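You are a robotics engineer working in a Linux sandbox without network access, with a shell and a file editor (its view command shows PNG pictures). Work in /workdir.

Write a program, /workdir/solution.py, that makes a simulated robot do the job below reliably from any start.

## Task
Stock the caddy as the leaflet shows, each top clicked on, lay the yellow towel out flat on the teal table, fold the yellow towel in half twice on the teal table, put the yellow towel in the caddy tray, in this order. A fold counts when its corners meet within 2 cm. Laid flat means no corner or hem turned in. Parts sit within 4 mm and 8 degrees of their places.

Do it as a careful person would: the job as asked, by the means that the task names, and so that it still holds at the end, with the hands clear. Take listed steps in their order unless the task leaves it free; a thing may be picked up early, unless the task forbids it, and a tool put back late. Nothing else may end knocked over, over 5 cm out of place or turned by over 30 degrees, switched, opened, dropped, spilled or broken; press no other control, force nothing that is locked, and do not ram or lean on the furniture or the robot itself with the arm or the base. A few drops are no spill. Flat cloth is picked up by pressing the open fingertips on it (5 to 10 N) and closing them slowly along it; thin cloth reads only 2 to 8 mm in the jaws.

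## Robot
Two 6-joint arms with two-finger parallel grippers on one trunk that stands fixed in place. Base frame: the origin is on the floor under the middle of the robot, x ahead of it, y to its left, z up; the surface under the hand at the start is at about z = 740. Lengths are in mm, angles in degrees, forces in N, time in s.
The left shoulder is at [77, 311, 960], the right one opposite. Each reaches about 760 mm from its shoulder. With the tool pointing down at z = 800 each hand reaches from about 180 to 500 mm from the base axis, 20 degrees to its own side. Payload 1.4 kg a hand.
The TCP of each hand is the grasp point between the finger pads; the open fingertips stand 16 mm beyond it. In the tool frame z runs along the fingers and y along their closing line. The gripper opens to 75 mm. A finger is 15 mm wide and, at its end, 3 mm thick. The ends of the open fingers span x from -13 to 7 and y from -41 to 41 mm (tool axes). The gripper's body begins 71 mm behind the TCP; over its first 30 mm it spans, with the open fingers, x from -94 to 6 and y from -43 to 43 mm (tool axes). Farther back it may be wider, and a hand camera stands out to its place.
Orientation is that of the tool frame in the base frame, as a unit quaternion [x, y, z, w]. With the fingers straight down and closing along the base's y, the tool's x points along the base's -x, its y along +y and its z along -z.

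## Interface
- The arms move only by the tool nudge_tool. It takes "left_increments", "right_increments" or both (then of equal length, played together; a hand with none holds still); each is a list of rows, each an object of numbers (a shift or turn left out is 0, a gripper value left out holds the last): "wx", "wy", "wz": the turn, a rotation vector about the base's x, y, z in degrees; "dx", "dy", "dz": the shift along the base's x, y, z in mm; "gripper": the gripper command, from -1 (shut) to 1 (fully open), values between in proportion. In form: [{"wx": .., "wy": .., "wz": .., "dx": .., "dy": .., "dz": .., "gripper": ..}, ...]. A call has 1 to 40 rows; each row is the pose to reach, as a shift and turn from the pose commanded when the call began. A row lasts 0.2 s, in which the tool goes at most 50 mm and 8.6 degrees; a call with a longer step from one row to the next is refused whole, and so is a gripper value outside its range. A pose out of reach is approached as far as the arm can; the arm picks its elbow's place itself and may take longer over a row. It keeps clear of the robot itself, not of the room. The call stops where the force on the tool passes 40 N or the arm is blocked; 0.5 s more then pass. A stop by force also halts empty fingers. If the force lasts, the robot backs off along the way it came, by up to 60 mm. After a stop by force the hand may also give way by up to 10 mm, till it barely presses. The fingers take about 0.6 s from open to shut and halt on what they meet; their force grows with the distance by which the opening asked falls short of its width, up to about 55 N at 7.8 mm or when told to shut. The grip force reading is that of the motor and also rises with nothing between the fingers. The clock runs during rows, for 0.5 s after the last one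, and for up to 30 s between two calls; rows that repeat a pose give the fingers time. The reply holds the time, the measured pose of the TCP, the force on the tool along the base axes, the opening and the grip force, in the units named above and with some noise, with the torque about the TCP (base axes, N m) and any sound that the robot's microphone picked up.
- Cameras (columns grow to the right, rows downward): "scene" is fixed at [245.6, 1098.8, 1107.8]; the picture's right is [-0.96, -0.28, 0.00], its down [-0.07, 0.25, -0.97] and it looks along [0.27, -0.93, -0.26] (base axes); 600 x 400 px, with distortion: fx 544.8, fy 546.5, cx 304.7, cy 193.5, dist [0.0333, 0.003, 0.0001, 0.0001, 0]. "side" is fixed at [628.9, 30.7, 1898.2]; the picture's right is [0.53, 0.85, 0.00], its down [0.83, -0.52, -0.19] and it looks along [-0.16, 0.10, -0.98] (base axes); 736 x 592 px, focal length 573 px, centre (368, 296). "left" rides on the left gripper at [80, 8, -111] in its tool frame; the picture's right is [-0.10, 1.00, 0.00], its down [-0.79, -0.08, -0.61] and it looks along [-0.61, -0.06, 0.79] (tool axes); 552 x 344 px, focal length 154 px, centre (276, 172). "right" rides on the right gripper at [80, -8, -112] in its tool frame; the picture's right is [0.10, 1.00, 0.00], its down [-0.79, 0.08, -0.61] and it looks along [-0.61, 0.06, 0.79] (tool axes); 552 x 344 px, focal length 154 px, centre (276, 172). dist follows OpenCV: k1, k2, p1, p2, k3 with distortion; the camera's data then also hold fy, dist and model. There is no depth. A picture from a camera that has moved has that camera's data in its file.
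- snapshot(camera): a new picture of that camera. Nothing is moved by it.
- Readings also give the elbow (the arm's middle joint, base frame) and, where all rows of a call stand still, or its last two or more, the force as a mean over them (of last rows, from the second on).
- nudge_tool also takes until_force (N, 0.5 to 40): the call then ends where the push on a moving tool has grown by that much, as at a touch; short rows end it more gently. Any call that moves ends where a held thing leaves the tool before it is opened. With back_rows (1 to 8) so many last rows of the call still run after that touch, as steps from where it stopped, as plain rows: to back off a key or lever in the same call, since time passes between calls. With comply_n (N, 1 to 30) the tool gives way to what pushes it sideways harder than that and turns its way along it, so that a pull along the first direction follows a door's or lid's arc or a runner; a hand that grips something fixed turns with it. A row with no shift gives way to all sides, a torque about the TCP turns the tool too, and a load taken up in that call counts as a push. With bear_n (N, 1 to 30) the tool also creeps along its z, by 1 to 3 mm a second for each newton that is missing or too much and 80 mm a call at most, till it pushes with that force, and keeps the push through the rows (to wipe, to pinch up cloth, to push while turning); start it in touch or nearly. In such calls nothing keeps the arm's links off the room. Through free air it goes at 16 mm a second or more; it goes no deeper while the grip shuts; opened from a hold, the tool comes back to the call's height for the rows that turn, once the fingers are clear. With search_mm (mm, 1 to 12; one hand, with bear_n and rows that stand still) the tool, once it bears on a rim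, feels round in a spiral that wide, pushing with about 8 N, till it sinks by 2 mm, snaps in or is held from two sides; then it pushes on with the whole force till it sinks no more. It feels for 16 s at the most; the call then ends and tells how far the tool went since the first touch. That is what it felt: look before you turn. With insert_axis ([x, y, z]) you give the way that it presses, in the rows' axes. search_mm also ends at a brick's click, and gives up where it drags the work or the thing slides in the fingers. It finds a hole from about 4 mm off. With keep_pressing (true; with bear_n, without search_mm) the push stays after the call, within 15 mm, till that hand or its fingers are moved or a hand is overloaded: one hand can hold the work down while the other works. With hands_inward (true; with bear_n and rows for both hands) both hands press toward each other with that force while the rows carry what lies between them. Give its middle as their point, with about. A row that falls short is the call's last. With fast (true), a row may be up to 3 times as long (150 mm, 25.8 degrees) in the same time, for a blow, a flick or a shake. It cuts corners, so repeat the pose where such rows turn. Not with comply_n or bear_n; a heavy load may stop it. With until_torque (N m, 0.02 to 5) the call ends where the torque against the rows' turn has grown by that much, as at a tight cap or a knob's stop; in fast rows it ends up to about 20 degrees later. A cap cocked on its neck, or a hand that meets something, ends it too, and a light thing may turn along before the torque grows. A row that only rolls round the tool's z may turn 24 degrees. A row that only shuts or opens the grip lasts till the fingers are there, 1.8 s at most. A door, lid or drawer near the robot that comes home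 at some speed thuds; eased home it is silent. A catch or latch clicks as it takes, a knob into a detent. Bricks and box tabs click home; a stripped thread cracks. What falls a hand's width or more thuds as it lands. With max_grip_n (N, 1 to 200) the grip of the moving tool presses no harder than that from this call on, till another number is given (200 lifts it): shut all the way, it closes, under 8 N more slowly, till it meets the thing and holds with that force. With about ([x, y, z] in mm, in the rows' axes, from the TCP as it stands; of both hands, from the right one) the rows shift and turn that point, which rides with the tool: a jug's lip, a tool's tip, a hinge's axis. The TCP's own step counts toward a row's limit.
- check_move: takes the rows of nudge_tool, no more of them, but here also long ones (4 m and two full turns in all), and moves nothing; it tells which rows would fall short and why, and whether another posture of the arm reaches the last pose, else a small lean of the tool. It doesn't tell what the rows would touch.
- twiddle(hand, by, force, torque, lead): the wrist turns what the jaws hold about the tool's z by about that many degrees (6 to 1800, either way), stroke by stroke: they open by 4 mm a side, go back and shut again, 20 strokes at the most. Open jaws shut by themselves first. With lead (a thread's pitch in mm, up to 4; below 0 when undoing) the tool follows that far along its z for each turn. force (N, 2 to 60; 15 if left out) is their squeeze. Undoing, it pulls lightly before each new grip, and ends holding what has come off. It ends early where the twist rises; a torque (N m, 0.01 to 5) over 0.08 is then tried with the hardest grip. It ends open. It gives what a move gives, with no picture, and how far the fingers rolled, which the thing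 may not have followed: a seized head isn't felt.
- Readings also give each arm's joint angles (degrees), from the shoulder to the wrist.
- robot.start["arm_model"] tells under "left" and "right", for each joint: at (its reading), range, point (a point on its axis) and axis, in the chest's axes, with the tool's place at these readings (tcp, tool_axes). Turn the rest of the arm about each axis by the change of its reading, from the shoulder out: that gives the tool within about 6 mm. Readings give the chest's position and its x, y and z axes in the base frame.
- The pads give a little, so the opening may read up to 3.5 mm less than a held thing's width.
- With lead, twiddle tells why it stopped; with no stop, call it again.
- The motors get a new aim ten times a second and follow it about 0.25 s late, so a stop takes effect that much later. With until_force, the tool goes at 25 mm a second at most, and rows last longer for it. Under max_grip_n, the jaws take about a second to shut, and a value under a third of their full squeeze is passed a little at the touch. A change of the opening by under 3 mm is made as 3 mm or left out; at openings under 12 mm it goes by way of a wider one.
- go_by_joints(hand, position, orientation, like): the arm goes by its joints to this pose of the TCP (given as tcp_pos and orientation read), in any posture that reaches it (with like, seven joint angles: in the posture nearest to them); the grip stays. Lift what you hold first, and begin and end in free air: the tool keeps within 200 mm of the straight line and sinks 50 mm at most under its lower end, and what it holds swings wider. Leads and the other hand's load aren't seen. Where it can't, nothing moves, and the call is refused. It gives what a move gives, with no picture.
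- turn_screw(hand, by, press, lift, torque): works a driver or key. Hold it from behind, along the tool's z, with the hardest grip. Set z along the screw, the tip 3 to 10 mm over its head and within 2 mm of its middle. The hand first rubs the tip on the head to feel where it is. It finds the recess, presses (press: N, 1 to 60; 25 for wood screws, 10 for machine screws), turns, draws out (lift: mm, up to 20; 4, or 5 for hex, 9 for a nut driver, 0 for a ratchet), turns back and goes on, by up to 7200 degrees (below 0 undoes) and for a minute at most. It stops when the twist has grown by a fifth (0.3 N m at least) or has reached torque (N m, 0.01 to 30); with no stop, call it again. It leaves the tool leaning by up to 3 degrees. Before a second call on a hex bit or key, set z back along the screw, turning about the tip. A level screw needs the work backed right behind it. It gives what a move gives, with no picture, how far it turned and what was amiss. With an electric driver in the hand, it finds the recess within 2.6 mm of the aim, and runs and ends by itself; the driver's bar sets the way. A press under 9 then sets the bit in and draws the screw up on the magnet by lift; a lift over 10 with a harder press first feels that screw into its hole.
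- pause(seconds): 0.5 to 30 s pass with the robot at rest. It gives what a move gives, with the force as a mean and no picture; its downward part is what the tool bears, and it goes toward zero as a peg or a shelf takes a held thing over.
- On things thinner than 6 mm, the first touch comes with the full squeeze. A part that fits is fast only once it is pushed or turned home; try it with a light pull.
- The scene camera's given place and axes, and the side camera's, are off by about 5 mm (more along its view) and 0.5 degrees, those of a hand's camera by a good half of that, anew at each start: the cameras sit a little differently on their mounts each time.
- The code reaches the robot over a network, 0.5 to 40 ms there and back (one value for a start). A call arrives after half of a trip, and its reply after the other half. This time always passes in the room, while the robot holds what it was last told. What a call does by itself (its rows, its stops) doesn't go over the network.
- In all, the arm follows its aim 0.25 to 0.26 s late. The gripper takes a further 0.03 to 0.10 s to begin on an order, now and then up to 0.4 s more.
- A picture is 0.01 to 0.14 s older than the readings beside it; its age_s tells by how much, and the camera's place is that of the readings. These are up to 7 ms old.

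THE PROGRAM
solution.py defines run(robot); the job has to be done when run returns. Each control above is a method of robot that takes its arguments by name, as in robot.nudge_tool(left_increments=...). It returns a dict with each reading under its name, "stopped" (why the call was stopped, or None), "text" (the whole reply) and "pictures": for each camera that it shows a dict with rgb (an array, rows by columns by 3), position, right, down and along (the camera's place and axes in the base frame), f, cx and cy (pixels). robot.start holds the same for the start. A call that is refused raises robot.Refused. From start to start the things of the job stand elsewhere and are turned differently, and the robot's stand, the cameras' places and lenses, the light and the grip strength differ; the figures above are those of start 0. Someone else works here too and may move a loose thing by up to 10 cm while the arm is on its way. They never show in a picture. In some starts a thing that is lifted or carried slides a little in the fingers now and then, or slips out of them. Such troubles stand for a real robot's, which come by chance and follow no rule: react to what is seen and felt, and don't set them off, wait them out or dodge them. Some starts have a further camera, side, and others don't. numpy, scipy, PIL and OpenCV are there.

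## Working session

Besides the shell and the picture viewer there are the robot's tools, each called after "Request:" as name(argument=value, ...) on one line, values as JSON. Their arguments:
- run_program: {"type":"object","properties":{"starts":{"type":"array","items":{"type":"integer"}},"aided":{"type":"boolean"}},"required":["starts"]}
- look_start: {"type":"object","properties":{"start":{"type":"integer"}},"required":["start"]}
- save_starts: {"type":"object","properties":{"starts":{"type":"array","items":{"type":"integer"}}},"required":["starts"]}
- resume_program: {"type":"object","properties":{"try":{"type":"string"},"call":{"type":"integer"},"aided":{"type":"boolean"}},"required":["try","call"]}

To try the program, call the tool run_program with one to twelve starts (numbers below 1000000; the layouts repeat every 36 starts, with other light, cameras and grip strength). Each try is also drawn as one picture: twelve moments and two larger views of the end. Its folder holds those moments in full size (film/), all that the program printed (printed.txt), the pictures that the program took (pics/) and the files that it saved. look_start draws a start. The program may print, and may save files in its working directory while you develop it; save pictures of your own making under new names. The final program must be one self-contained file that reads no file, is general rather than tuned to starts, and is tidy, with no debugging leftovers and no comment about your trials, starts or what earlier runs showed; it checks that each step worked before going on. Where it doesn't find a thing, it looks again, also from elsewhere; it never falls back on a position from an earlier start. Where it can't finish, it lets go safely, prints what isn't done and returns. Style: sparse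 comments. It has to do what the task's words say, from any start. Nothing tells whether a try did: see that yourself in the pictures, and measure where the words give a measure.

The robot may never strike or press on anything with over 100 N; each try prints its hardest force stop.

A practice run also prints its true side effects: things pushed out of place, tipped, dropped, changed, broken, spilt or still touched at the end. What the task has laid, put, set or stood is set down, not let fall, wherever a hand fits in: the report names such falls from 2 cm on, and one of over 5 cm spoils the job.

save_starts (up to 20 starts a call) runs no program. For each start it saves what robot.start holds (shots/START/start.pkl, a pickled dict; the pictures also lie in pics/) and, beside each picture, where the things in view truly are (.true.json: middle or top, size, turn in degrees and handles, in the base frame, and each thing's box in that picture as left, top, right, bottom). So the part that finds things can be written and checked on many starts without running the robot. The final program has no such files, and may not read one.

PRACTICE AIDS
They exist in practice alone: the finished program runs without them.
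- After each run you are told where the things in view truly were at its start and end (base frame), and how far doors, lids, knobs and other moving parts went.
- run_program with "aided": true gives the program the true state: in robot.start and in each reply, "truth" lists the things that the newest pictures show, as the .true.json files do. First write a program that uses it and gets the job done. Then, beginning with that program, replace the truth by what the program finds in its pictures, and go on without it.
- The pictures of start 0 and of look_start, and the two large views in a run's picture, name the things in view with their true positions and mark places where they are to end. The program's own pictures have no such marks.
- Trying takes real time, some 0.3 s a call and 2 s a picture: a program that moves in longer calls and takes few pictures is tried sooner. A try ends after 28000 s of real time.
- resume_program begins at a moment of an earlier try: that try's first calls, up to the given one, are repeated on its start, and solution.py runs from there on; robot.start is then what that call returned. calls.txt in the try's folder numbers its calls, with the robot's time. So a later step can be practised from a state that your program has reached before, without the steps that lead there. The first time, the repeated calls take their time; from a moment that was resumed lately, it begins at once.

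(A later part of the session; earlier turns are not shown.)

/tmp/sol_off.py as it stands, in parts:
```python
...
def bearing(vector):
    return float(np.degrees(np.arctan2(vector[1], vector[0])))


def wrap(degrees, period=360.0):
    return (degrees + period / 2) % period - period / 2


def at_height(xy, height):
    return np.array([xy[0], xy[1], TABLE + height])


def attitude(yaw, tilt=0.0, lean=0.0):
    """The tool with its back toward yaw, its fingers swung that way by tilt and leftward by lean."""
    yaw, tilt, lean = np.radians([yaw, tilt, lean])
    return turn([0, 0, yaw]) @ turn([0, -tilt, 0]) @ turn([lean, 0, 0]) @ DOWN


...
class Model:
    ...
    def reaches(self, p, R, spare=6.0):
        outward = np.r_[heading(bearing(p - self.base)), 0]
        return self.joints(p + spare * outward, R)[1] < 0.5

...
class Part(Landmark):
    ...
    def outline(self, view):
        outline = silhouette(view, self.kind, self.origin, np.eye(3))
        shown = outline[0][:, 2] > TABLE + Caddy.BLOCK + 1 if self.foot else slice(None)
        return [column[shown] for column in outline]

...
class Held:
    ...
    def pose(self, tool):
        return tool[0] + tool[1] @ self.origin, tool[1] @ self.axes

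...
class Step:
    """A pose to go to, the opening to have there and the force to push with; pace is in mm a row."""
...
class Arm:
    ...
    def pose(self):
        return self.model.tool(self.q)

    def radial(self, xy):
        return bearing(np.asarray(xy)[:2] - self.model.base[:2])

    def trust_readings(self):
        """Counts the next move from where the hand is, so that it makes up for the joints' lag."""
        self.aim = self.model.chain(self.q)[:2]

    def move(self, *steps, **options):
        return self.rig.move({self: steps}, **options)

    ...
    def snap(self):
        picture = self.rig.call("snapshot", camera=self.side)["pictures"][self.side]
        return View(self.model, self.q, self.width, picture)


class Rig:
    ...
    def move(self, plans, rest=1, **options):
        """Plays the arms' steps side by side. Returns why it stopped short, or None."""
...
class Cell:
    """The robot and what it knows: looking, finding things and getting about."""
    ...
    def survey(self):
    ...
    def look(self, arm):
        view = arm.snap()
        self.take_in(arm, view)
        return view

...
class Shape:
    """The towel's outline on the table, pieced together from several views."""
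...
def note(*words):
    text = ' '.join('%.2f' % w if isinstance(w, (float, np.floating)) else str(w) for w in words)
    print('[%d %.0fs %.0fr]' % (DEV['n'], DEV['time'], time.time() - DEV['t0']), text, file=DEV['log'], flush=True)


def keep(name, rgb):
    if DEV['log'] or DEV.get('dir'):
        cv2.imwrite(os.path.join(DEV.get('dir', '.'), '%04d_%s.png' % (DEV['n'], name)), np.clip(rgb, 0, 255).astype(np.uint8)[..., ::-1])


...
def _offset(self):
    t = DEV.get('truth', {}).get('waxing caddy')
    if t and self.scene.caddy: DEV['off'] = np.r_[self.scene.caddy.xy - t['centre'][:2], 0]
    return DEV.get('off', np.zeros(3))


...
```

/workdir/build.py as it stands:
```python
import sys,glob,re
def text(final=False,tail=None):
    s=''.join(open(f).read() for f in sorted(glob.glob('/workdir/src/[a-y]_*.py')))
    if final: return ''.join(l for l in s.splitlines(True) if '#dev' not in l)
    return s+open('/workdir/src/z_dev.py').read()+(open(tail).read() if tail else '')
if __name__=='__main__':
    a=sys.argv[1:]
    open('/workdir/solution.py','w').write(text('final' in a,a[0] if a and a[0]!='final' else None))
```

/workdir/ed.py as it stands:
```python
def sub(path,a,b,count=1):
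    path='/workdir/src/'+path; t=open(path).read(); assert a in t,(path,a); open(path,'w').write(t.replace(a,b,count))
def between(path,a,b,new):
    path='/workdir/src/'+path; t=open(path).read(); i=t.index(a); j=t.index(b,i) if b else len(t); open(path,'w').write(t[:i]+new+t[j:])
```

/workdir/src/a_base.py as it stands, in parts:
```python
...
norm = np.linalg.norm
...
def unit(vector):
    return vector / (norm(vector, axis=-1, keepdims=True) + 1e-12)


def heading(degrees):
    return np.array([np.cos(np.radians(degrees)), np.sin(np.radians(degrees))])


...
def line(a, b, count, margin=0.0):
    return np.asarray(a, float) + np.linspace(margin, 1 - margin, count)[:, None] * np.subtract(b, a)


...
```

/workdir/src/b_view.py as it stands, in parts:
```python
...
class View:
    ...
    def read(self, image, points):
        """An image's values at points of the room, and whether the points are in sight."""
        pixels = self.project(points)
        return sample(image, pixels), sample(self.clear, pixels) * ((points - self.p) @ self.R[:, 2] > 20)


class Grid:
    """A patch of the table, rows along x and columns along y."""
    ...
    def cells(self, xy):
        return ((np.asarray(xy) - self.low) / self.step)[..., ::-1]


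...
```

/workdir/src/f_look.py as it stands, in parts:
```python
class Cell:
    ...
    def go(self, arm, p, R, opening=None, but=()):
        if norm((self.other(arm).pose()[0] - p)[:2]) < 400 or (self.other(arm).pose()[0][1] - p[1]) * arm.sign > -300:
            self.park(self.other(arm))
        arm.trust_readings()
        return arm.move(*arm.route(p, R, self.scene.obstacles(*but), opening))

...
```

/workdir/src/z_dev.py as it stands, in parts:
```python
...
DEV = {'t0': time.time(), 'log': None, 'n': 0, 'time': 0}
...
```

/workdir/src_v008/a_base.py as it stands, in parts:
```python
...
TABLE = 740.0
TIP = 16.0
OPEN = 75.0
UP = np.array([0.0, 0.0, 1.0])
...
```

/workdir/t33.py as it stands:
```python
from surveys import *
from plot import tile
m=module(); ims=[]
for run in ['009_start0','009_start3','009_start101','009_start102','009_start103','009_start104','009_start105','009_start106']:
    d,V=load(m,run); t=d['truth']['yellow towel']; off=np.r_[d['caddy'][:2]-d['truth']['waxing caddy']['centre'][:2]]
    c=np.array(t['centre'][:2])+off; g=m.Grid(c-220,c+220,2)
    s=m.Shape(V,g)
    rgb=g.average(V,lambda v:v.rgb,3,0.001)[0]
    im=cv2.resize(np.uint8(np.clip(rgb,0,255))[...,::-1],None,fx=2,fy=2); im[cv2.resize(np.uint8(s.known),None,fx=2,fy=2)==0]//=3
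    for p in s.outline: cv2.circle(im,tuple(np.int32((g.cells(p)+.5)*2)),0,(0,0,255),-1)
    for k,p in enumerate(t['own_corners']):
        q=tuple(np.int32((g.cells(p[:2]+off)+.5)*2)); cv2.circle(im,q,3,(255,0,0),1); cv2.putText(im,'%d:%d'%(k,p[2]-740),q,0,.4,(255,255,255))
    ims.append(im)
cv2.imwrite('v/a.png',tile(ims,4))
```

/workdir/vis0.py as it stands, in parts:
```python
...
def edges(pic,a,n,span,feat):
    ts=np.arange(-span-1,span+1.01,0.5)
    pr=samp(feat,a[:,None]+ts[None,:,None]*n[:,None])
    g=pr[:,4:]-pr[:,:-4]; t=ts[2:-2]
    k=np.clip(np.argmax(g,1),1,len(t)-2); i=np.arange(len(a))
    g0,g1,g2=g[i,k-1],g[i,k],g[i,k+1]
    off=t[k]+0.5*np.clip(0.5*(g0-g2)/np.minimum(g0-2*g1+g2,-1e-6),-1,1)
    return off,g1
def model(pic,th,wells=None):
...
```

View /workdir/v/a.png

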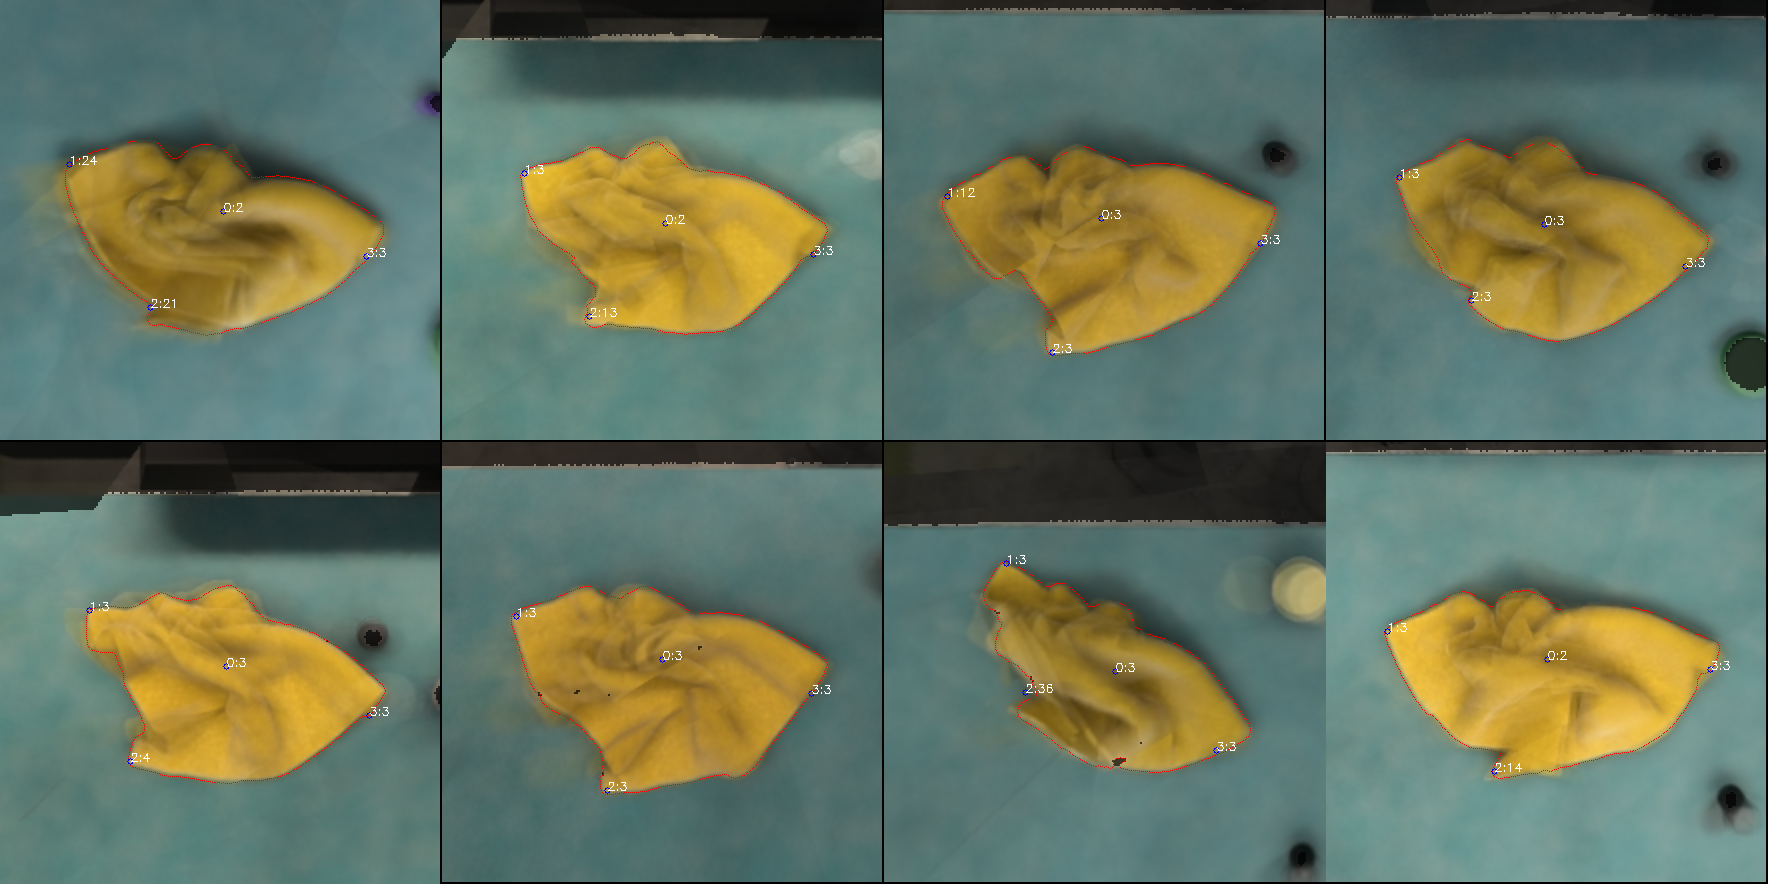

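```bash
cd /workdir && cat >> src/h_shape.py <<'E'

    def run(self, index, way, longest=310.0):
        """The line along which the outline leaves a corner, and how far it keeps to a line."""
        points = self.outline[(index + way * np.arange(3, int(longest / self.STEP))) % len(self.outline)]
        centre = points[:14].mean(0)
        along = np.linalg.svd(points[:14] - centre)[2][0]
        along *= np.sign(along @ (points[13] - points[0]))
        count = 14
        while count < len(points):
            chord = unit(points[count] - points[0])
            if np.abs((points[:count] - points[0]) @ [chord[1], -chord[0]]).max() > 2.5 + 0.05 * count:
                break
            count += 1
        return centre, along, self.STEP * (count + 2)

    def corners(self, widest=140.0):
        """The outline's convex corners, anticlockwise."""
        points, found = self.outline, []
        ahead, behind = (unit(np.roll(points, k, 0) - points) for k in (-10, 10))
        angles = np.degrees(np.arctan2(cross(ahead, behind), (ahead * behind).sum(1))) % 360
        least = np.min([np.roll(angles, k) for k in range(-10, 11)], axis=0)
        for index in np.nonzero((angles <= least) & (angles < widest))[0]:
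            (a, onward, first), (b, back, second) = self.run(index, 1), self.run(index, -1)
            meet = a + onward * cross(b - a, back) / max(cross(onward, back), 0.1)
            found.append(Corner(meet if norm(meet - points[index]) < 7 else points[index], (onward, back),
                                (first, second), norm(meet - points[index]), index))
        return found


class Corner:
    """A corner of the outline, with its two edges, how far they run straight and how much it is rounded off."""

    def __init__(self, xy, edges, lengths=(0, 0), blunt=0.0, index=0):
        self.xy, self.edges, self.lengths, self.blunt, self.index = xy, edges, lengths, blunt, index
        self.inward = unit(edges[0] + edges[1])
        self.angle = np.degrees(np.arccos(np.clip(edges[0] @ edges[1], -1, 1)))
E
python3 - <<'E'
from ed import *
sub('a_base.py','''def heading(degrees):''','''def cross(a, b):
    return a[..., 0] * b[..., 1] - a[..., 1] * b[..., 0]


def heading(degrees):''')
t=open('t33.py').read()
t=t.replace("    ims.append(im)","""    for k in s.corners():
        f=lambda p:tuple(np.int32((g.cells(p)+.5)*2))
        for e,l in zip(k.edges,k.lengths): cv2.line(im,f(k.xy),f(k.xy+20*e),(0,0,0))
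        cv2.putText(im,'%d b%.1f %d,%d'%(k.angle,k.blunt,*k.lengths),f(k.xy+[14,-30]),0,.4,(0,0,0))
    ims.append(im)""")
open('t33.py','w').write(t)
E
python3 t33.py
```

```text
(no output)
```

View /workdir/v/a.png

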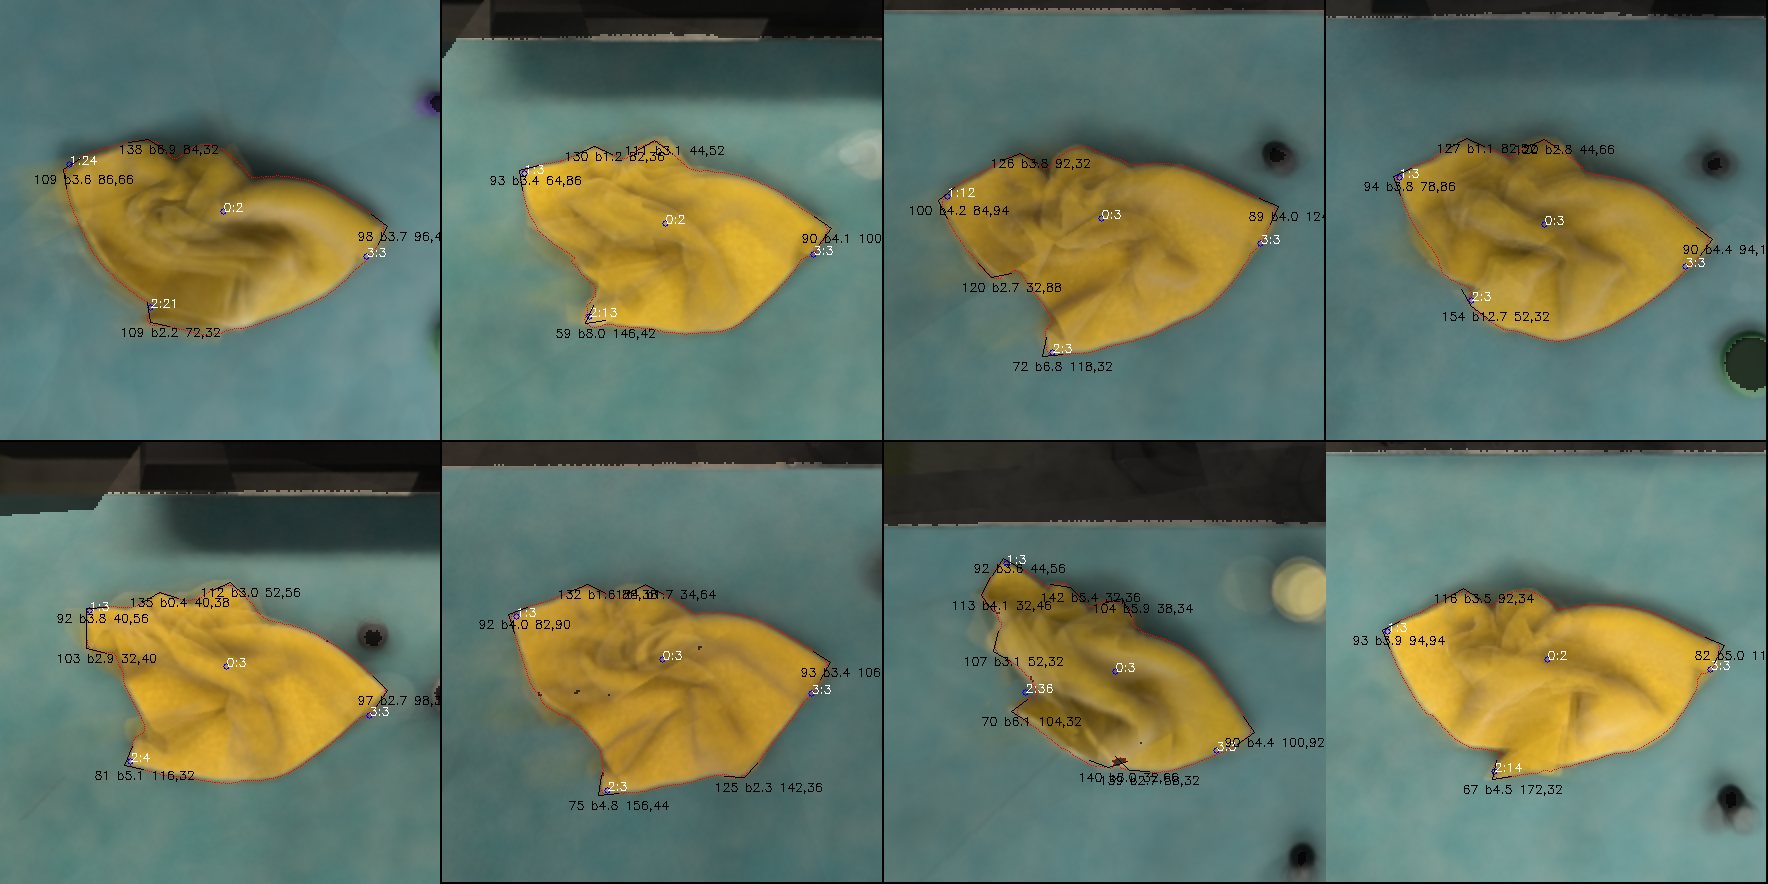

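```bash
cd /workdir && cat > src/i_towel.py <<'E'


class Grip:
    """A place to pinch the cloth, with the tool's attitude and the opening to begin with."""

    def __init__(self, xy, yaw, tilt, opening):
        self.xy, self.yaw, self.tilt, self.opening = np.array(xy, float), yaw, tilt, opening
        self.R = attitude(yaw, tilt)

    def step(self, height, opening=None, **options):
        return Step(at_height(self.xy, height) - tip_of(self.R), self.R, opening, **options)


def tip_of(R):
    """The way from the TCP to the lowest part of the fingertips."""
    x = np.clip(-1.5 - 40 * R[2, 0], -8, 5)
    return np.r_[(R @ [x, 0, TIP])[:2], min((R @ [edge, 0, TIP])[2] for edge in (-8, 5))]
E
cat > tail_pinch.py <<'E'


def trial(robot):
    cell = Cell(robot); cell.survey(); arm = cell.right; cell.scene.towel = None
    seed = int(sum(robot.start['right_tcp_pos']) * 10) % 97
    def true(k=1): return np.array(DEV['truth']['yellow towel']['own_corners'][k]) + _offset(cell)
    def tip():
        p, R = arm.pose(); return p + tip_of(R)
    variants = [('diag', 17, 40), ('cross', 25, 36), ('hem', 16, 40), ('diag', 30, 40), ('cross', 15, 45), ('hem', 25, 40), ('hem', 10, 28), ('diag', 26, 60), ('cross', 35, 50)]
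    for n in range(4):
        mode, depth, opening = variants[(seed + 2 * n) % len(variants)]
        c = true()[:2]; yaw = arm.radial(c) + 20
        cell.go(arm, at_height(c + 20 * heading(yaw), 110), attitude(yaw), OPEN)
        view = cell.look(arm); keep('before', view.rgb)
        shape = Shape([view], Grid(c - 120, c + 120, 1.5))
        k = min(shape.corners(), key=lambda k: norm(k.xy - c))
        note('corner', k.xy - true()[:2], true()[2] - TABLE, k.angle, k.blunt, k.lengths)
        if mode == 'hem':
            j = int(abs(wrap(bearing(k.edges[1]) - arm.radial(c), 180)) < abs(wrap(bearing(k.edges[0]) - arm.radial(c), 180)))
            xy, yaw = k.xy + 12 * k.edges[j] + depth * k.edges[1 - j], bearing(k.edges[j])
        else:
            xy, yaw = k.xy + depth * k.inward, bearing(k.inward) + (90 if mode == 'diag' else 0)
        yaw = arm.radial(c) + wrap(yaw - arm.radial(c), 180)
        g = Grip(xy, yaw, 0, opening)
        if not arm.model.reaches(g.step(0).p, g.R): g = Grip(xy, yaw, 12, opening)
        arm.trust_readings(); arm.move(g.step(70, opening), g.step(12, pace=15))
        arm.trust_readings(); arm.move(g.step(0, pace=4), g.step(0, force=-7 * UP, rows=3), rest=2)
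        note('pressed', mode, depth, opening, tip() - at_height(xy, 0), arm.force); keep('pressed', arm.snap().rgb)
        arm.move(g.step(0, 0.0, force=-7 * UP, rows=8), rest=2)
        note('shut', arm.width, tip() - at_height(xy, 0), arm.force); keep('shut', arm.snap().rgb)
        note('true', true() - tip())
        arm.move(g.step(0, rows=2), g.step(60, pace=20)); keep('up', arm.snap().rgb)
        note('RESULT', mode, depth, opening, 'width', arm.width, 'true corner', true() - tip(), norm(true() - tip()))
        g.xy = g.xy - 25 * k.inward
        arm.move(g.step(4, pace=15), g.step(4, 30, rows=3), g.step(50, pace=20))
E
python3 build.py tail_pinch.py
```

```text
(no output)
```

Request:
run_program(starts=[4,5,7,8,9,10,11,18,24,29,32,34], aided=true)

```text
start 4: the program ran to its end; ended at 140 s after 61 calls; force stops 0; side effects: none; picture: runs/010_start4/film.png
truly, at the start (base frame, mm): wax tin middle [393.0, -69.0, 760.0], turned 145.0 degrees; wax applicator middle [433.0, 62.0, 759.0], turned 13.0 degrees; polish bottle middle [515.0, 84.0, 789.0], turned -35.0 degrees; wax tin lid middle [542.0, -6.0, 746.0], turned -95.0 degrees; polish cap middle [662.0, -65.0, 750.0], turned 154.0 degrees; applicator grip middle [641.0, 38.0, 754.0], turned -167.0 degrees; yellow towel middle [506.0, -260.0, 758.0], its own corners [[504.0, -254.0, 743.0], [470.0, -413.0, 743.0], [637.0, -328.0, 743.0], [534.0, -105.0, 743.0]], 39% lying open; teal table top [641.0, 0.0, 740.0], turned -90.0 degrees; caddy tray top [470.0, 340.0, 748.0], turned -90.0 degrees; waxing caddy middle [470.0, 305.0, 755.0], turned -90.0 degrees
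truly, at the end (base frame, mm): wax tin middle [393.0, -69.0, 760.0], turned 145.0 degrees; wax applicator middle [433.0, 62.0, 759.0], turned 13.0 degrees; polish bottle middle [515.0, 84.0, 789.0], turned -35.0 degrees; wax tin lid middle [542.0, -6.0, 746.0], turned -95.0 degrees; polish cap middle [662.0, -65.0, 750.0], turned 154.0 degrees; applicator grip middle [641.0, 38.0, 754.0], turned -167.0 degrees; yellow towel middle [486.0, -296.0, 750.0], its own corners [[485.0, -274.0, 743.0], [427.0, -505.0, 744.0], [668.0, -319.0, 743.0], [526.0, -109.0, 743.0]], 59% lying open; teal table top [641.0, 0.0, 740.0], turned -90.0 degrees; caddy tray top [470.0, 340.0, 748.0], turned -90.0 degrees; waxing caddy middle [470.0, 305.0, 755.0], turned -90.0 degrees

start 5: the program ran to its end; ended at 142 s after 61 calls; force stops 0; side effects: none; picture: runs/010_start5/film.png
truly, at the start (base frame, mm): wax tin middle [319.0, 152.0, 760.0], turned 83.0 degrees; wax applicator middle [598.0, 13.0, 759.0], turned 107.0 degrees; polish bottle middle [521.0, 123.0, 789.0], turned 114.0 degrees; wax tin lid middle [391.0, 65.0, 746.0], turned 131.0 degrees; polish cap middle [359.0, -47.0, 750.0], turned 43.0 degrees; applicator grip middle [391.0, 166.0, 754.0], turned 180.0 degrees; yellow towel middle [450.0, -236.0, 762.0], its own corners [[446.0, -222.0, 743.0], [428.0, -378.0, 743.0], [548.0, -271.0, 767.0], [436.0, -70.0, 743.0]], 32% lying open; teal table top [541.0, 50.0, 740.0], turned -90.0 degrees; caddy tray top [370.0, 390.0, 748.0], turned -90.0 degrees; waxing caddy middle [370.0, 355.0, 755.0], turned -90.0 degrees; leaflet middle [611.0, 411.0, 873.0], turned -95.0 degrees
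truly, at the end (base frame, mm): wax tin middle [319.0, 152.0, 760.0], turned 83.0 degrees; wax applicator middle [598.0, 13.0, 759.0], turned 107.0 degrees; polish bottle middle [521.0, 123.0, 789.0], turned 114.0 degrees; wax tin lid middle [391.0, 65.0, 746.0], turned 131.0 degrees; polish cap middle [359.0, -47.0, 750.0], turned 43.0 degrees; applicator grip middle [391.0, 166.0, 754.0], turned 180.0 degrees; yellow towel middle [439.0, -260.0, 756.0], its own corners [[442.0, -229.0, 743.0], [423.0, -465.0, 743.0], [518.0, -316.0, 743.0], [436.0, -70.0, 743.0]], 40% lying open; teal table top [541.0, 50.0, 740.0], turned -90.0 degrees; caddy tray top [370.0, 390.0, 748.0], turned -90.0 degrees; waxing caddy middle [370.0, 355.0, 755.0], turned -90.0 degrees; tire shine can middle [800.0, -450.0, 839.0], turned -89.0 degrees; car wash bottle middle [800.0, -550.0, 846.0], turned -98.0 degrees; wheel cleaner bottle middle [800.0, -340.0, 846.0], turned -80.0 degrees; leaflet middle [611.0, 411.0, 873.0], turned -95.0 degrees

start 7: the program ran to its end; ended at 124 s after 61 calls; force stops 0; side effects: none; picture: runs/010_start7/film.png
truly, at the start (base frame, mm): wax tin middle [394.0, 32.0, 760.0], turned -52.0 degrees; wax applicator middle [280.0, 151.0, 759.0], turned -41.0 degrees; polish bottle middle [549.0, 256.0, 789.0], turned -49.0 degrees; wax tin lid middle [450.0, 152.0, 746.0], turned -160.0 degrees; polish cap middle [611.0, 75.0, 750.0], turned -17.0 degrees; applicator grip middle [264.0, -33.0, 754.0], turned -142.0 degrees; yellow towel middle [475.0, -224.0, 761.0], its own corners [[482.0, -222.0, 743.0], [380.0, -344.0, 743.0], [544.0, -301.0, 782.0], [561.0, -113.0, 743.0]], 33% lying open; teal table top [541.0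, 50.0, 740.0], turned -90.0 degrees; caddy tray top [370.0, 390.0, 748.0], turned -90.0 degrees; waxing caddy middle [370.0, 355.0, 755.0], turned -90.0 degrees
truly, at the end (base frame, mm): wax tin middle [394.0, 32.0, 760.0], turned -52.0 degrees; wax applicator middle [280.0, 151.0, 759.0], turned -41.0 degrees; polish bottle middle [549.0, 256.0, 789.0], turned -49.0 degrees; wax tin lid middle [450.0, 152.0, 746.0], turned -160.0 degrees; polish cap middle [611.0, 75.0, 750.0], turned -17.0 degrees; applicator grip middle [264.0, -33.0, 754.0], turned -142.0 degrees; yellow towel middle [451.0, -248.0, 756.0], its own corners [[456.0, -243.0, 743.0], [336.0, -407.0, 743.0], [515.0, -331.0, 745.0], [556.0, -110.0, 743.0]], 42% lying open; teal table top [541.0, 50.0, 740.0], turned -90.0 degrees; caddy tray top [370.0, 390.0, 748.0], turned -90.0 degrees; waxing caddy middle [370.0, 355.0, 755.0], turned -90.0 degrees

start 8: the program ran to its end; ended at 108 s after 61 calls; force stops 0; side effects: none; picture: runs/010_start8/film.png
truly, at the start (base frame, mm): wax tin middle [455.0, 94.0, 760.0], turned 22.0 degrees; wax applicator middle [610.0, -48.0, 759.0], turned 108.0 degrees; polish bottle middle [539.0, -50.0, 789.0], turned -11.0 degrees; wax tin lid middle [643.0, 107.0, 746.0], turned 119.0 degrees; polish cap middle [296.0, 126.0, 750.0], turned -32.0 degrees; applicator grip middle [380.0, 73.0, 754.0], turned 77.0 degrees; yellow towel middle [407.0, -285.0, 760.0], its own corners [[408.0, -284.0, 743.0], [322.0, -419.0, 743.0], [527.0, -295.0, 746.0], [468.0, -142.0, 743.0]], 37% lying open; teal table top [591.0, 0.0, 740.0], turned -90.0 degrees; caddy tray top [420.0, 340.0, 748.0], turned -90.0 degrees; waxing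 caddy middle [420.0, 305.0, 755.0], turned -90.0 degrees
truly, at the end (base frame, mm): wax tin middle [455.0, 94.0, 760.0], turned 22.0 degrees; wax applicator middle [610.0, -48.0, 759.0], turned 108.0 degrees; polish bottle middle [539.0, -50.0, 789.0], turned -11.0 degrees; wax tin lid middle [643.0, 107.0, 746.0], turned 119.0 degrees; polish cap middle [296.0, 126.0, 750.0], turned -32.0 degrees; applicator grip middle [380.0, 73.0, 754.0], turned 77.0 degrees; yellow towel middle [377.0, -326.0, 754.0], its own corners [[378.0, -322.0, 743.0], [270.0, -493.0, 758.0], [490.0, -388.0, 744.0], [445.0, -156.0, 743.0]], 44% lying open; teal table top [591.0, 0.0, 740.0], turned -90.0 degrees; caddy tray top [420.0, 340.0, 748.0], turned -90.0 degrees; waxing caddy middle [420.0, 305.0, 755.0], turned -90.0 degrees

start 9: the program ran to its end; ended at 119 s after 61 calls; force stops 0; side effects: none; picture: runs/010_start9/film.png
truly, at the start (base frame, mm): wax tin middle [401.0, 40.0, 760.0], turned 67.0 degrees; wax applicator middle [279.0, -28.0, 759.0], turned -112.0 degrees; polish bottle middle [552.0, -118.0, 789.0], turned 166.0 degrees; wax tin lid middle [545.0, 92.0, 746.0], turned 37.0 degrees; polish cap middle [470.0, 45.0, 750.0], turned 34.0 degrees; applicator grip middle [453.0, -30.0, 754.0], turned -165.0 degrees; yellow towel middle [455.0, -324.0, 760.0], its own corners [[453.0, -326.0, 743.0], [416.0, -478.0, 743.0], [571.0, -379.0, 752.0], [475.0, -164.0, 743.0]], 40% lying open; teal table top [541.0, -50.0, 740.0], turned -90.0 degrees; caddy tray top [370.0, 290.0, 748.0], turned -90.0 degrees; waxing caddy middle [370.0, 255.0, 755.0], turned -90.0 degrees
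truly, at the end (base frame, mm): wax tin middle [401.0, 40.0, 760.0], turned 67.0 degrees; wax applicator middle [279.0, -28.0, 759.0], turned -112.0 degrees; polish bottle middle [552.0, -118.0, 789.0], turned 166.0 degrees; wax tin lid middle [545.0, 92.0, 746.0], turned 37.0 degrees; polish cap middle [470.0, 45.0, 750.0], turned 34.0 degrees; applicator grip middle [453.0, -30.0, 754.0], turned -165.0 degrees; yellow towel middle [449.0, -336.0, 758.0], its own corners [[451.0, -331.0, 743.0], [383.0, -521.0, 743.0], [584.0, -380.0, 743.0], [474.0, -164.0, 743.0]], 44% lying open; teal table top [541.0, -50.0, 740.0], turned -90.0 degrees; caddy tray top [370.0, 290.0, 748.0], turned -90.0 degrees; waxing caddy middle [370.0, 255.0, 755.0], turned -90.0 degrees; tire shine can middle [800.0, -550.0, 839.0], turned -89.0 degrees; wheel cleaner bottle middle [800.0, -440.0, 846.0], turned -80.0 degrees; car wash bottle middle [800.0, -650.0, 846.0], turned -98.0 degrees

start 10: the program ran to its end; ended at 113 s after 61 calls; force stops 0; side effects: none; picture: runs/010_start10/film.png
truly, at the start (base frame, mm): wax tin middle [585.0, 64.0, 760.0], turned -125.0 degrees; wax applicator middle [301.0, 67.0, 759.0], turned -175.0 degrees; polish bottle middle [492.0, 0.0, 789.0], turned 3.0 degrees; wax tin lid middle [478.0, 84.0, 746.0], turned 150.0 degrees; polish cap middle [597.0, 130.0, 750.0], turned -92.0 degrees; applicator grip middle [301.0, 159.0, 754.0], turned 158.0 degrees; yellow towel middle [469.0, -229.0, 761.0], its own corners [[468.0, -217.0, 743.0], [388.0, -346.0, 744.0], [532.0, -311.0, 770.0], [536.0, -61.0, 743.0]], 33% lying open; teal table top [541.0, 50.0, 740.0], turned -90.0 degrees; caddy tray top [370.0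, 390.0, 748.0], turned -90.0 degrees; waxing caddy middle [370.0, 355.0, 755.0], turned -90.0 degrees
truly, at the end (base frame, mm): wax tin middle [585.0, 64.0, 760.0], turned -125.0 degrees; wax applicator middle [301.0, 67.0, 759.0], turned -175.0 degrees; polish bottle middle [492.0, 0.0, 789.0], turned 3.0 degrees; wax tin lid middle [478.0, 84.0, 746.0], turned 150.0 degrees; polish cap middle [597.0, 130.0, 750.0], turned -92.0 degrees; applicator grip middle [301.0, 159.0, 754.0], turned 158.0 degrees; yellow towel middle [454.0, -244.0, 756.0], its own corners [[463.0, -224.0, 743.0], [325.0, -410.0, 743.0], [507.0, -326.0, 752.0], [530.0, -61.0, 743.0]], 40% lying open; teal table top [541.0, 50.0, 740.0], turned -90.0 degrees; caddy tray top [370.0, 390.0, 748.0], turned -90.0 degrees; waxing caddy middle [370.0, 355.0, 755.0], turned -90.0 degrees

start 11: the program ran to its end; ended at 125 s after 61 calls; force stops 0; side effects: none; picture: runs/010_start11/film.png
truly, at the start (base frame, mm): wax tin middle [380.0, 36.0, 760.0], turned -68.0 degrees; wax applicator middle [275.0, 54.0, 759.0], turned -156.0 degrees; polish bottle middle [531.0, 128.0, 789.0], turned -84.0 degrees; wax tin lid middle [272.0, -104.0, 746.0], turned 14.0 degrees; polish cap middle [586.0, 31.0, 750.0], turned 174.0 degrees; applicator grip middle [445.0, -50.0, 754.0], turned 1.0 degrees; yellow towel middle [365.0, -273.0, 759.0], its own corners [[356.0, -273.0, 742.0], [321.0, -438.0, 743.0], [492.0, -321.0, 743.0], [410.0, -124.0, 743.0]], 40% lying open; teal table top [541.0, 0.0, 740.0], turned -90.0 degrees; caddy tray top [370.0, 340.0, 748.0], turned -90.0 degrees; waxing caddy middle [370.0, 305.0, 755.0], turned -90.0 degrees
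truly, at the end (base frame, mm): wax tin middle [380.0, 36.0, 760.0], turned -68.0 degrees; wax applicator middle [275.0, 54.0, 759.0], turned -156.0 degrees; polish bottle middle [531.0, 128.0, 789.0], turned -84.0 degrees; wax tin lid middle [272.0, -104.0, 746.0], turned 14.0 degrees; polish cap middle [586.0, 31.0, 750.0], turned 174.0 degrees; applicator grip middle [445.0, -50.0, 754.0], turned 1.0 degrees; yellow towel middle [354.0, -310.0, 751.0], its own corners [[342.0, -286.0, 742.0], [284.0, -521.0, 743.0], [539.0, -342.0, 743.0], [404.0, -122.0, 743.0]], 58% lying open; teal table top [541.0, 0.0, 740.0], turned -90.0 degrees; caddy tray top [370.0, 340.0, 748.0], turned -90.0 degrees; waxing caddy middle [370.0, 305.0, 755.0], turned -90.0 degrees

start 18: the program ran to its end; ended at 120 s after 61 calls; force stops 0; side effects: none; picture: runs/010_start18/film.png
truly, at the start (base frame, mm): wax tin middle [435.0, 205.0, 760.0], turned -82.0 degrees; wax applicator middle [298.0, 147.0, 759.0], turned 13.0 degrees; polish bottle middle [538.0, 116.0, 789.0], turned 142.0 degrees; wax tin lid middle [652.0, 163.0, 746.0], turned 30.0 degrees; polish cap middle [451.0, 68.0, 750.0], turned -2.0 degrees; applicator grip middle [426.0, 126.0, 754.0], turned 81.0 degrees; yellow towel middle [474.0, -172.0, 759.0], its own corners [[467.0, -170.0, 742.0], [414.0, -322.0, 743.0], [565.0, -242.0, 748.0], [512.0, -24.0, 743.0]], 39% lying open; teal table top [591.0, 100.0, 740.0], turned -90.0 degrees; caddy tray top [420.0, 440.0, 748.0], turned -90.0 degrees; waxing caddy middle [420.0, 405.0, 755.0], turned -90.0 degrees
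truly, at the end (base frame, mm): wax tin middle [435.0, 205.0, 760.0], turned -82.0 degrees; wax applicator middle [298.0, 147.0, 759.0], turned 13.0 degrees; polish bottle middle [538.0, 116.0, 789.0], turned 142.0 degrees; wax tin lid middle [652.0, 163.0, 746.0], turned 30.0 degrees; polish cap middle [451.0, 68.0, 750.0], turned -2.0 degrees; applicator grip middle [426.0, 126.0, 754.0], turned 81.0 degrees; yellow towel middle [454.0, -202.0, 753.0], its own corners [[446.0, -185.0, 742.0], [385.0, -374.0, 743.0], [620.0, -239.0, 743.0], [503.0, -23.0, 743.0]], 53% lying open; teal table top [591.0, 100.0, 740.0], turned -90.0 degrees; caddy tray top [420.0, 440.0, 748.0], turned -90.0 degrees; waxing caddy middle [420.0, 405.0, 755.0], turned -90.0 degrees

start 24: the program ran to its end; ended at 141 s after 61 calls; force stops 0; side effects: none; picture: runs/010_start24/film.png
truly, at the start (base frame, mm): wax tin middle [656.0, 20.0, 760.0], turned 1.0 degrees; wax applicator middle [335.0, -100.0, 759.0], turned -32.0 degrees; polish bottle middle [512.0, 97.0, 789.0], turned 158.0 degrees; wax tin lid middle [396.0, 42.0, 746.0], turned -54.0 degrees; polish cap middle [589.0, 87.0, 750.0], turned -180.0 degrees; applicator grip middle [323.0, 119.0, 754.0], turned 29.0 degrees; yellow towel middle [487.0, -283.0, 760.0], its own corners [[486.0, -272.0, 743.0], [460.0, -428.0, 743.0], [599.0, -345.0, 743.0], [503.0, -123.0, 743.0]], 35% lying open; teal table top [591.0, 0.0, 740.0], turned -90.0 degrees; caddy tray top [420.0, 340.0, 748.0], turned -90.0 degrees; waxing caddy middle [420.0, 305.0, 755.0], turned -90.0 degrees
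truly, at the end (base frame, mm): wax tin middle [656.0, 20.0, 760.0], turned 1.0 degrees; wax applicator middle [335.0, -100.0, 759.0], turned -32.0 degrees; polish bottle middle [512.0, 97.0, 789.0], turned 158.0 degrees; wax tin lid middle [396.0, 42.0, 746.0], turned -54.0 degrees; polish cap middle [589.0, 87.0, 750.0], turned -180.0 degrees; applicator grip middle [323.0, 119.0, 754.0], turned 29.0 degrees; yellow towel middle [477.0, -304.0, 758.0], its own corners [[482.0, -281.0, 743.0], [405.0, -500.0, 746.0], [621.0, -342.0, 743.0], [497.0, -126.0, 743.0]], 42% lying open; teal table top [591.0, 0.0, 740.0], turned -90.0 degrees; caddy tray top [420.0, 340.0, 748.0], turned -90.0 degrees; waxing caddy middle [420.0, 305.0, 755.0], turned -90.0 degrees; tire shine can middle [850.0, -500.0, 839.0], turned -89.0 degrees

start 29: the program ran to its end; ended at 129 s after 61 calls; force stops 0; side effects: none; picture: runs/010_start29/film.png
truly, at the start (base frame, mm): wax tin middle [424.0, 112.0, 760.0], turned -82.0 degrees; wax applicator middle [336.0, 52.0, 759.0], turned 122.0 degrees; polish bottle middle [526.0, 96.0, 789.0], turned -72.0 degrees; wax tin lid middle [518.0, -21.0, 746.0], turned -57.0 degrees; polish cap middle [589.0, 83.0, 750.0], turned -127.0 degrees; applicator grip middle [391.0, -118.0, 754.0], turned -79.0 degrees; yellow towel middle [458.0, -290.0, 759.0], its own corners [[455.0, -294.0, 743.0], [433.0, -448.0, 752.0], [589.0, -343.0, 743.0], [480.0, -135.0, 743.0]], 39% lying open; teal table top [591.0, 0.0, 740.0], turned -90.0 degrees; caddy tray top [420.0, 340.0, 748.0], turned -90.0 degrees; waxing caddy middle [420.0, 305.0, 755.0], turned -90.0 degrees
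truly, at the end (base frame, mm): wax tin middle [424.0, 112.0, 760.0], turned -82.0 degrees; wax applicator middle [336.0, 52.0, 759.0], turned 122.0 degrees; polish bottle middle [526.0, 96.0, 789.0], turned -72.0 degrees; wax tin lid middle [518.0, -21.0, 746.0], turned -57.0 degrees; polish cap middle [589.0, 83.0, 750.0], turned -127.0 degrees; applicator grip middle [391.0, -118.0, 754.0], turned -79.0 degrees; yellow towel middle [450.0, -318.0, 752.0], its own corners [[446.0, -303.0, 742.0], [392.0, -528.0, 747.0], [635.0, -327.0, 743.0], [478.0, -136.0, 743.0]], 55% lying open; teal table top [591.0, 0.0, 740.0], turned -90.0 degrees; caddy tray top [420.0, 340.0, 748.0], turned -90.0 degrees; waxing caddy middle [420.0, 305.0, 755.0], turned -90.0 degrees; tire shine can middle [850.0, -500.0, 839.0], turned -89.0 degrees

start 32: the program ran to its end; ended at 149 s after 61 calls; force stops 0; side effects: none; picture: runs/010_start32/film.png
truly, at the start (base frame, mm): wax tin middle [450.0, 9.0, 760.0], turned -166.0 degrees; wax applicator middle [350.0, -97.0, 759.0], turned -144.0 degrees; polish bottle middle [559.0, 23.0, 789.0], turned 66.0 degrees; wax tin lid middle [654.0, -10.0, 746.0], turned -73.0 degrees; polish cap middle [328.0, -8.0, 750.0], turned 58.0 degrees; applicator grip middle [507.0, -87.0, 754.0], turned -124.0 degrees; yellow towel middle [445.0, -342.0, 760.0], its own corners [[441.0, -343.0, 743.0], [398.0, -489.0, 743.0], [572.0, -398.0, 743.0], [475.0, -194.0, 743.0]], 38% lying open; teal table top [591.0, -50.0, 740.0], turned -90.0 degrees; caddy tray top [420.0, 290.0, 748.0], turned -90.0 degrees; waxing caddy middle [420.0, 255.0, 755.0], turned -90.0 degrees
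truly, at the end (base frame, mm): wax tin middle [450.0, 9.0, 760.0], turned -166.0 degrees; wax applicator middle [350.0, -97.0, 759.0], turned -144.0 degrees; polish bottle middle [559.0, 23.0, 789.0], turned 66.0 degrees; wax tin lid middle [654.0, -10.0, 746.0], turned -73.0 degrees; polish cap middle [328.0, -8.0, 750.0], turned 58.0 degrees; applicator grip middle [507.0, -87.0, 754.0], turned -124.0 degrees; yellow towel middle [428.0, -368.0, 753.0], its own corners [[431.0, -354.0, 742.0], [338.0, -555.0, 743.0], [605.0, -389.0, 743.0], [472.0, -194.0, 743.0]], 52% lying open; teal table top [591.0, -50.0, 740.0], turned -90.0 degrees; caddy tray top [420.0, 290.0, 748.0], turned -90.0 degrees; waxing caddy middle [420.0, 255.0, 755.0], turned -90.0 degrees

start 34: the program ran to its end; ended at 123 s after 61 calls; force stops 0; side effects: none; picture: runs/010_start34/film.png
truly, at the start (base frame, mm): wax tin middle [429.0, 157.0, 760.0], turned 18.0 degrees; wax applicator middle [513.0, 157.0, 759.0], turned 27.0 degrees; polish bottle middle [601.0, 93.0, 789.0], turned 140.0 degrees; wax tin lid middle [327.0, 113.0, 746.0], turned -173.0 degrees; polish cap middle [462.0, 76.0, 750.0], turned 49.0 degrees; applicator grip middle [547.0, -30.0, 754.0], turned -160.0 degrees; yellow towel middle [411.0, -215.0, 759.0], its own corners [[407.0, -215.0, 742.0], [379.0, -375.0, 743.0], [519.0, -268.0, 754.0], [417.0, -52.0, 743.0]], 38% lying open; teal table top [541.0, 50.0, 740.0], turned -90.0 degrees; caddy tray top [370.0, 390.0, 748.0], turned -90.0 degrees; waxing caddy middle [370.0, 355.0, 755.0], turned -90.0 degrees
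truly, at the end (base frame, mm): wax tin middle [429.0, 157.0, 760.0], turned 18.0 degrees; wax applicator middle [513.0, 157.0, 759.0], turned 27.0 degrees; polish bottle middle [601.0, 93.0, 789.0], turned 140.0 degrees; wax tin lid middle [327.0, 113.0, 746.0], turned -173.0 degrees; polish cap middle [462.0, 76.0, 750.0], turned 49.0 degrees; applicator grip middle [547.0, -30.0, 754.0], turned -160.0 degrees; yellow towel middle [400.0, -236.0, 757.0], its own corners [[400.0, -228.0, 742.0], [345.0, -440.0, 748.0], [518.0, -279.0, 743.0], [410.0, -52.0, 743.0]], 42% lying open; teal table top [541.0, 50.0, 740.0], turned -90.0 degrees; caddy tray top [370.0, 390.0, 748.0], turned -90.0 degrees; waxing caddy middle [370.0, 355.0, 755.0], turned -90.0 degrees
```

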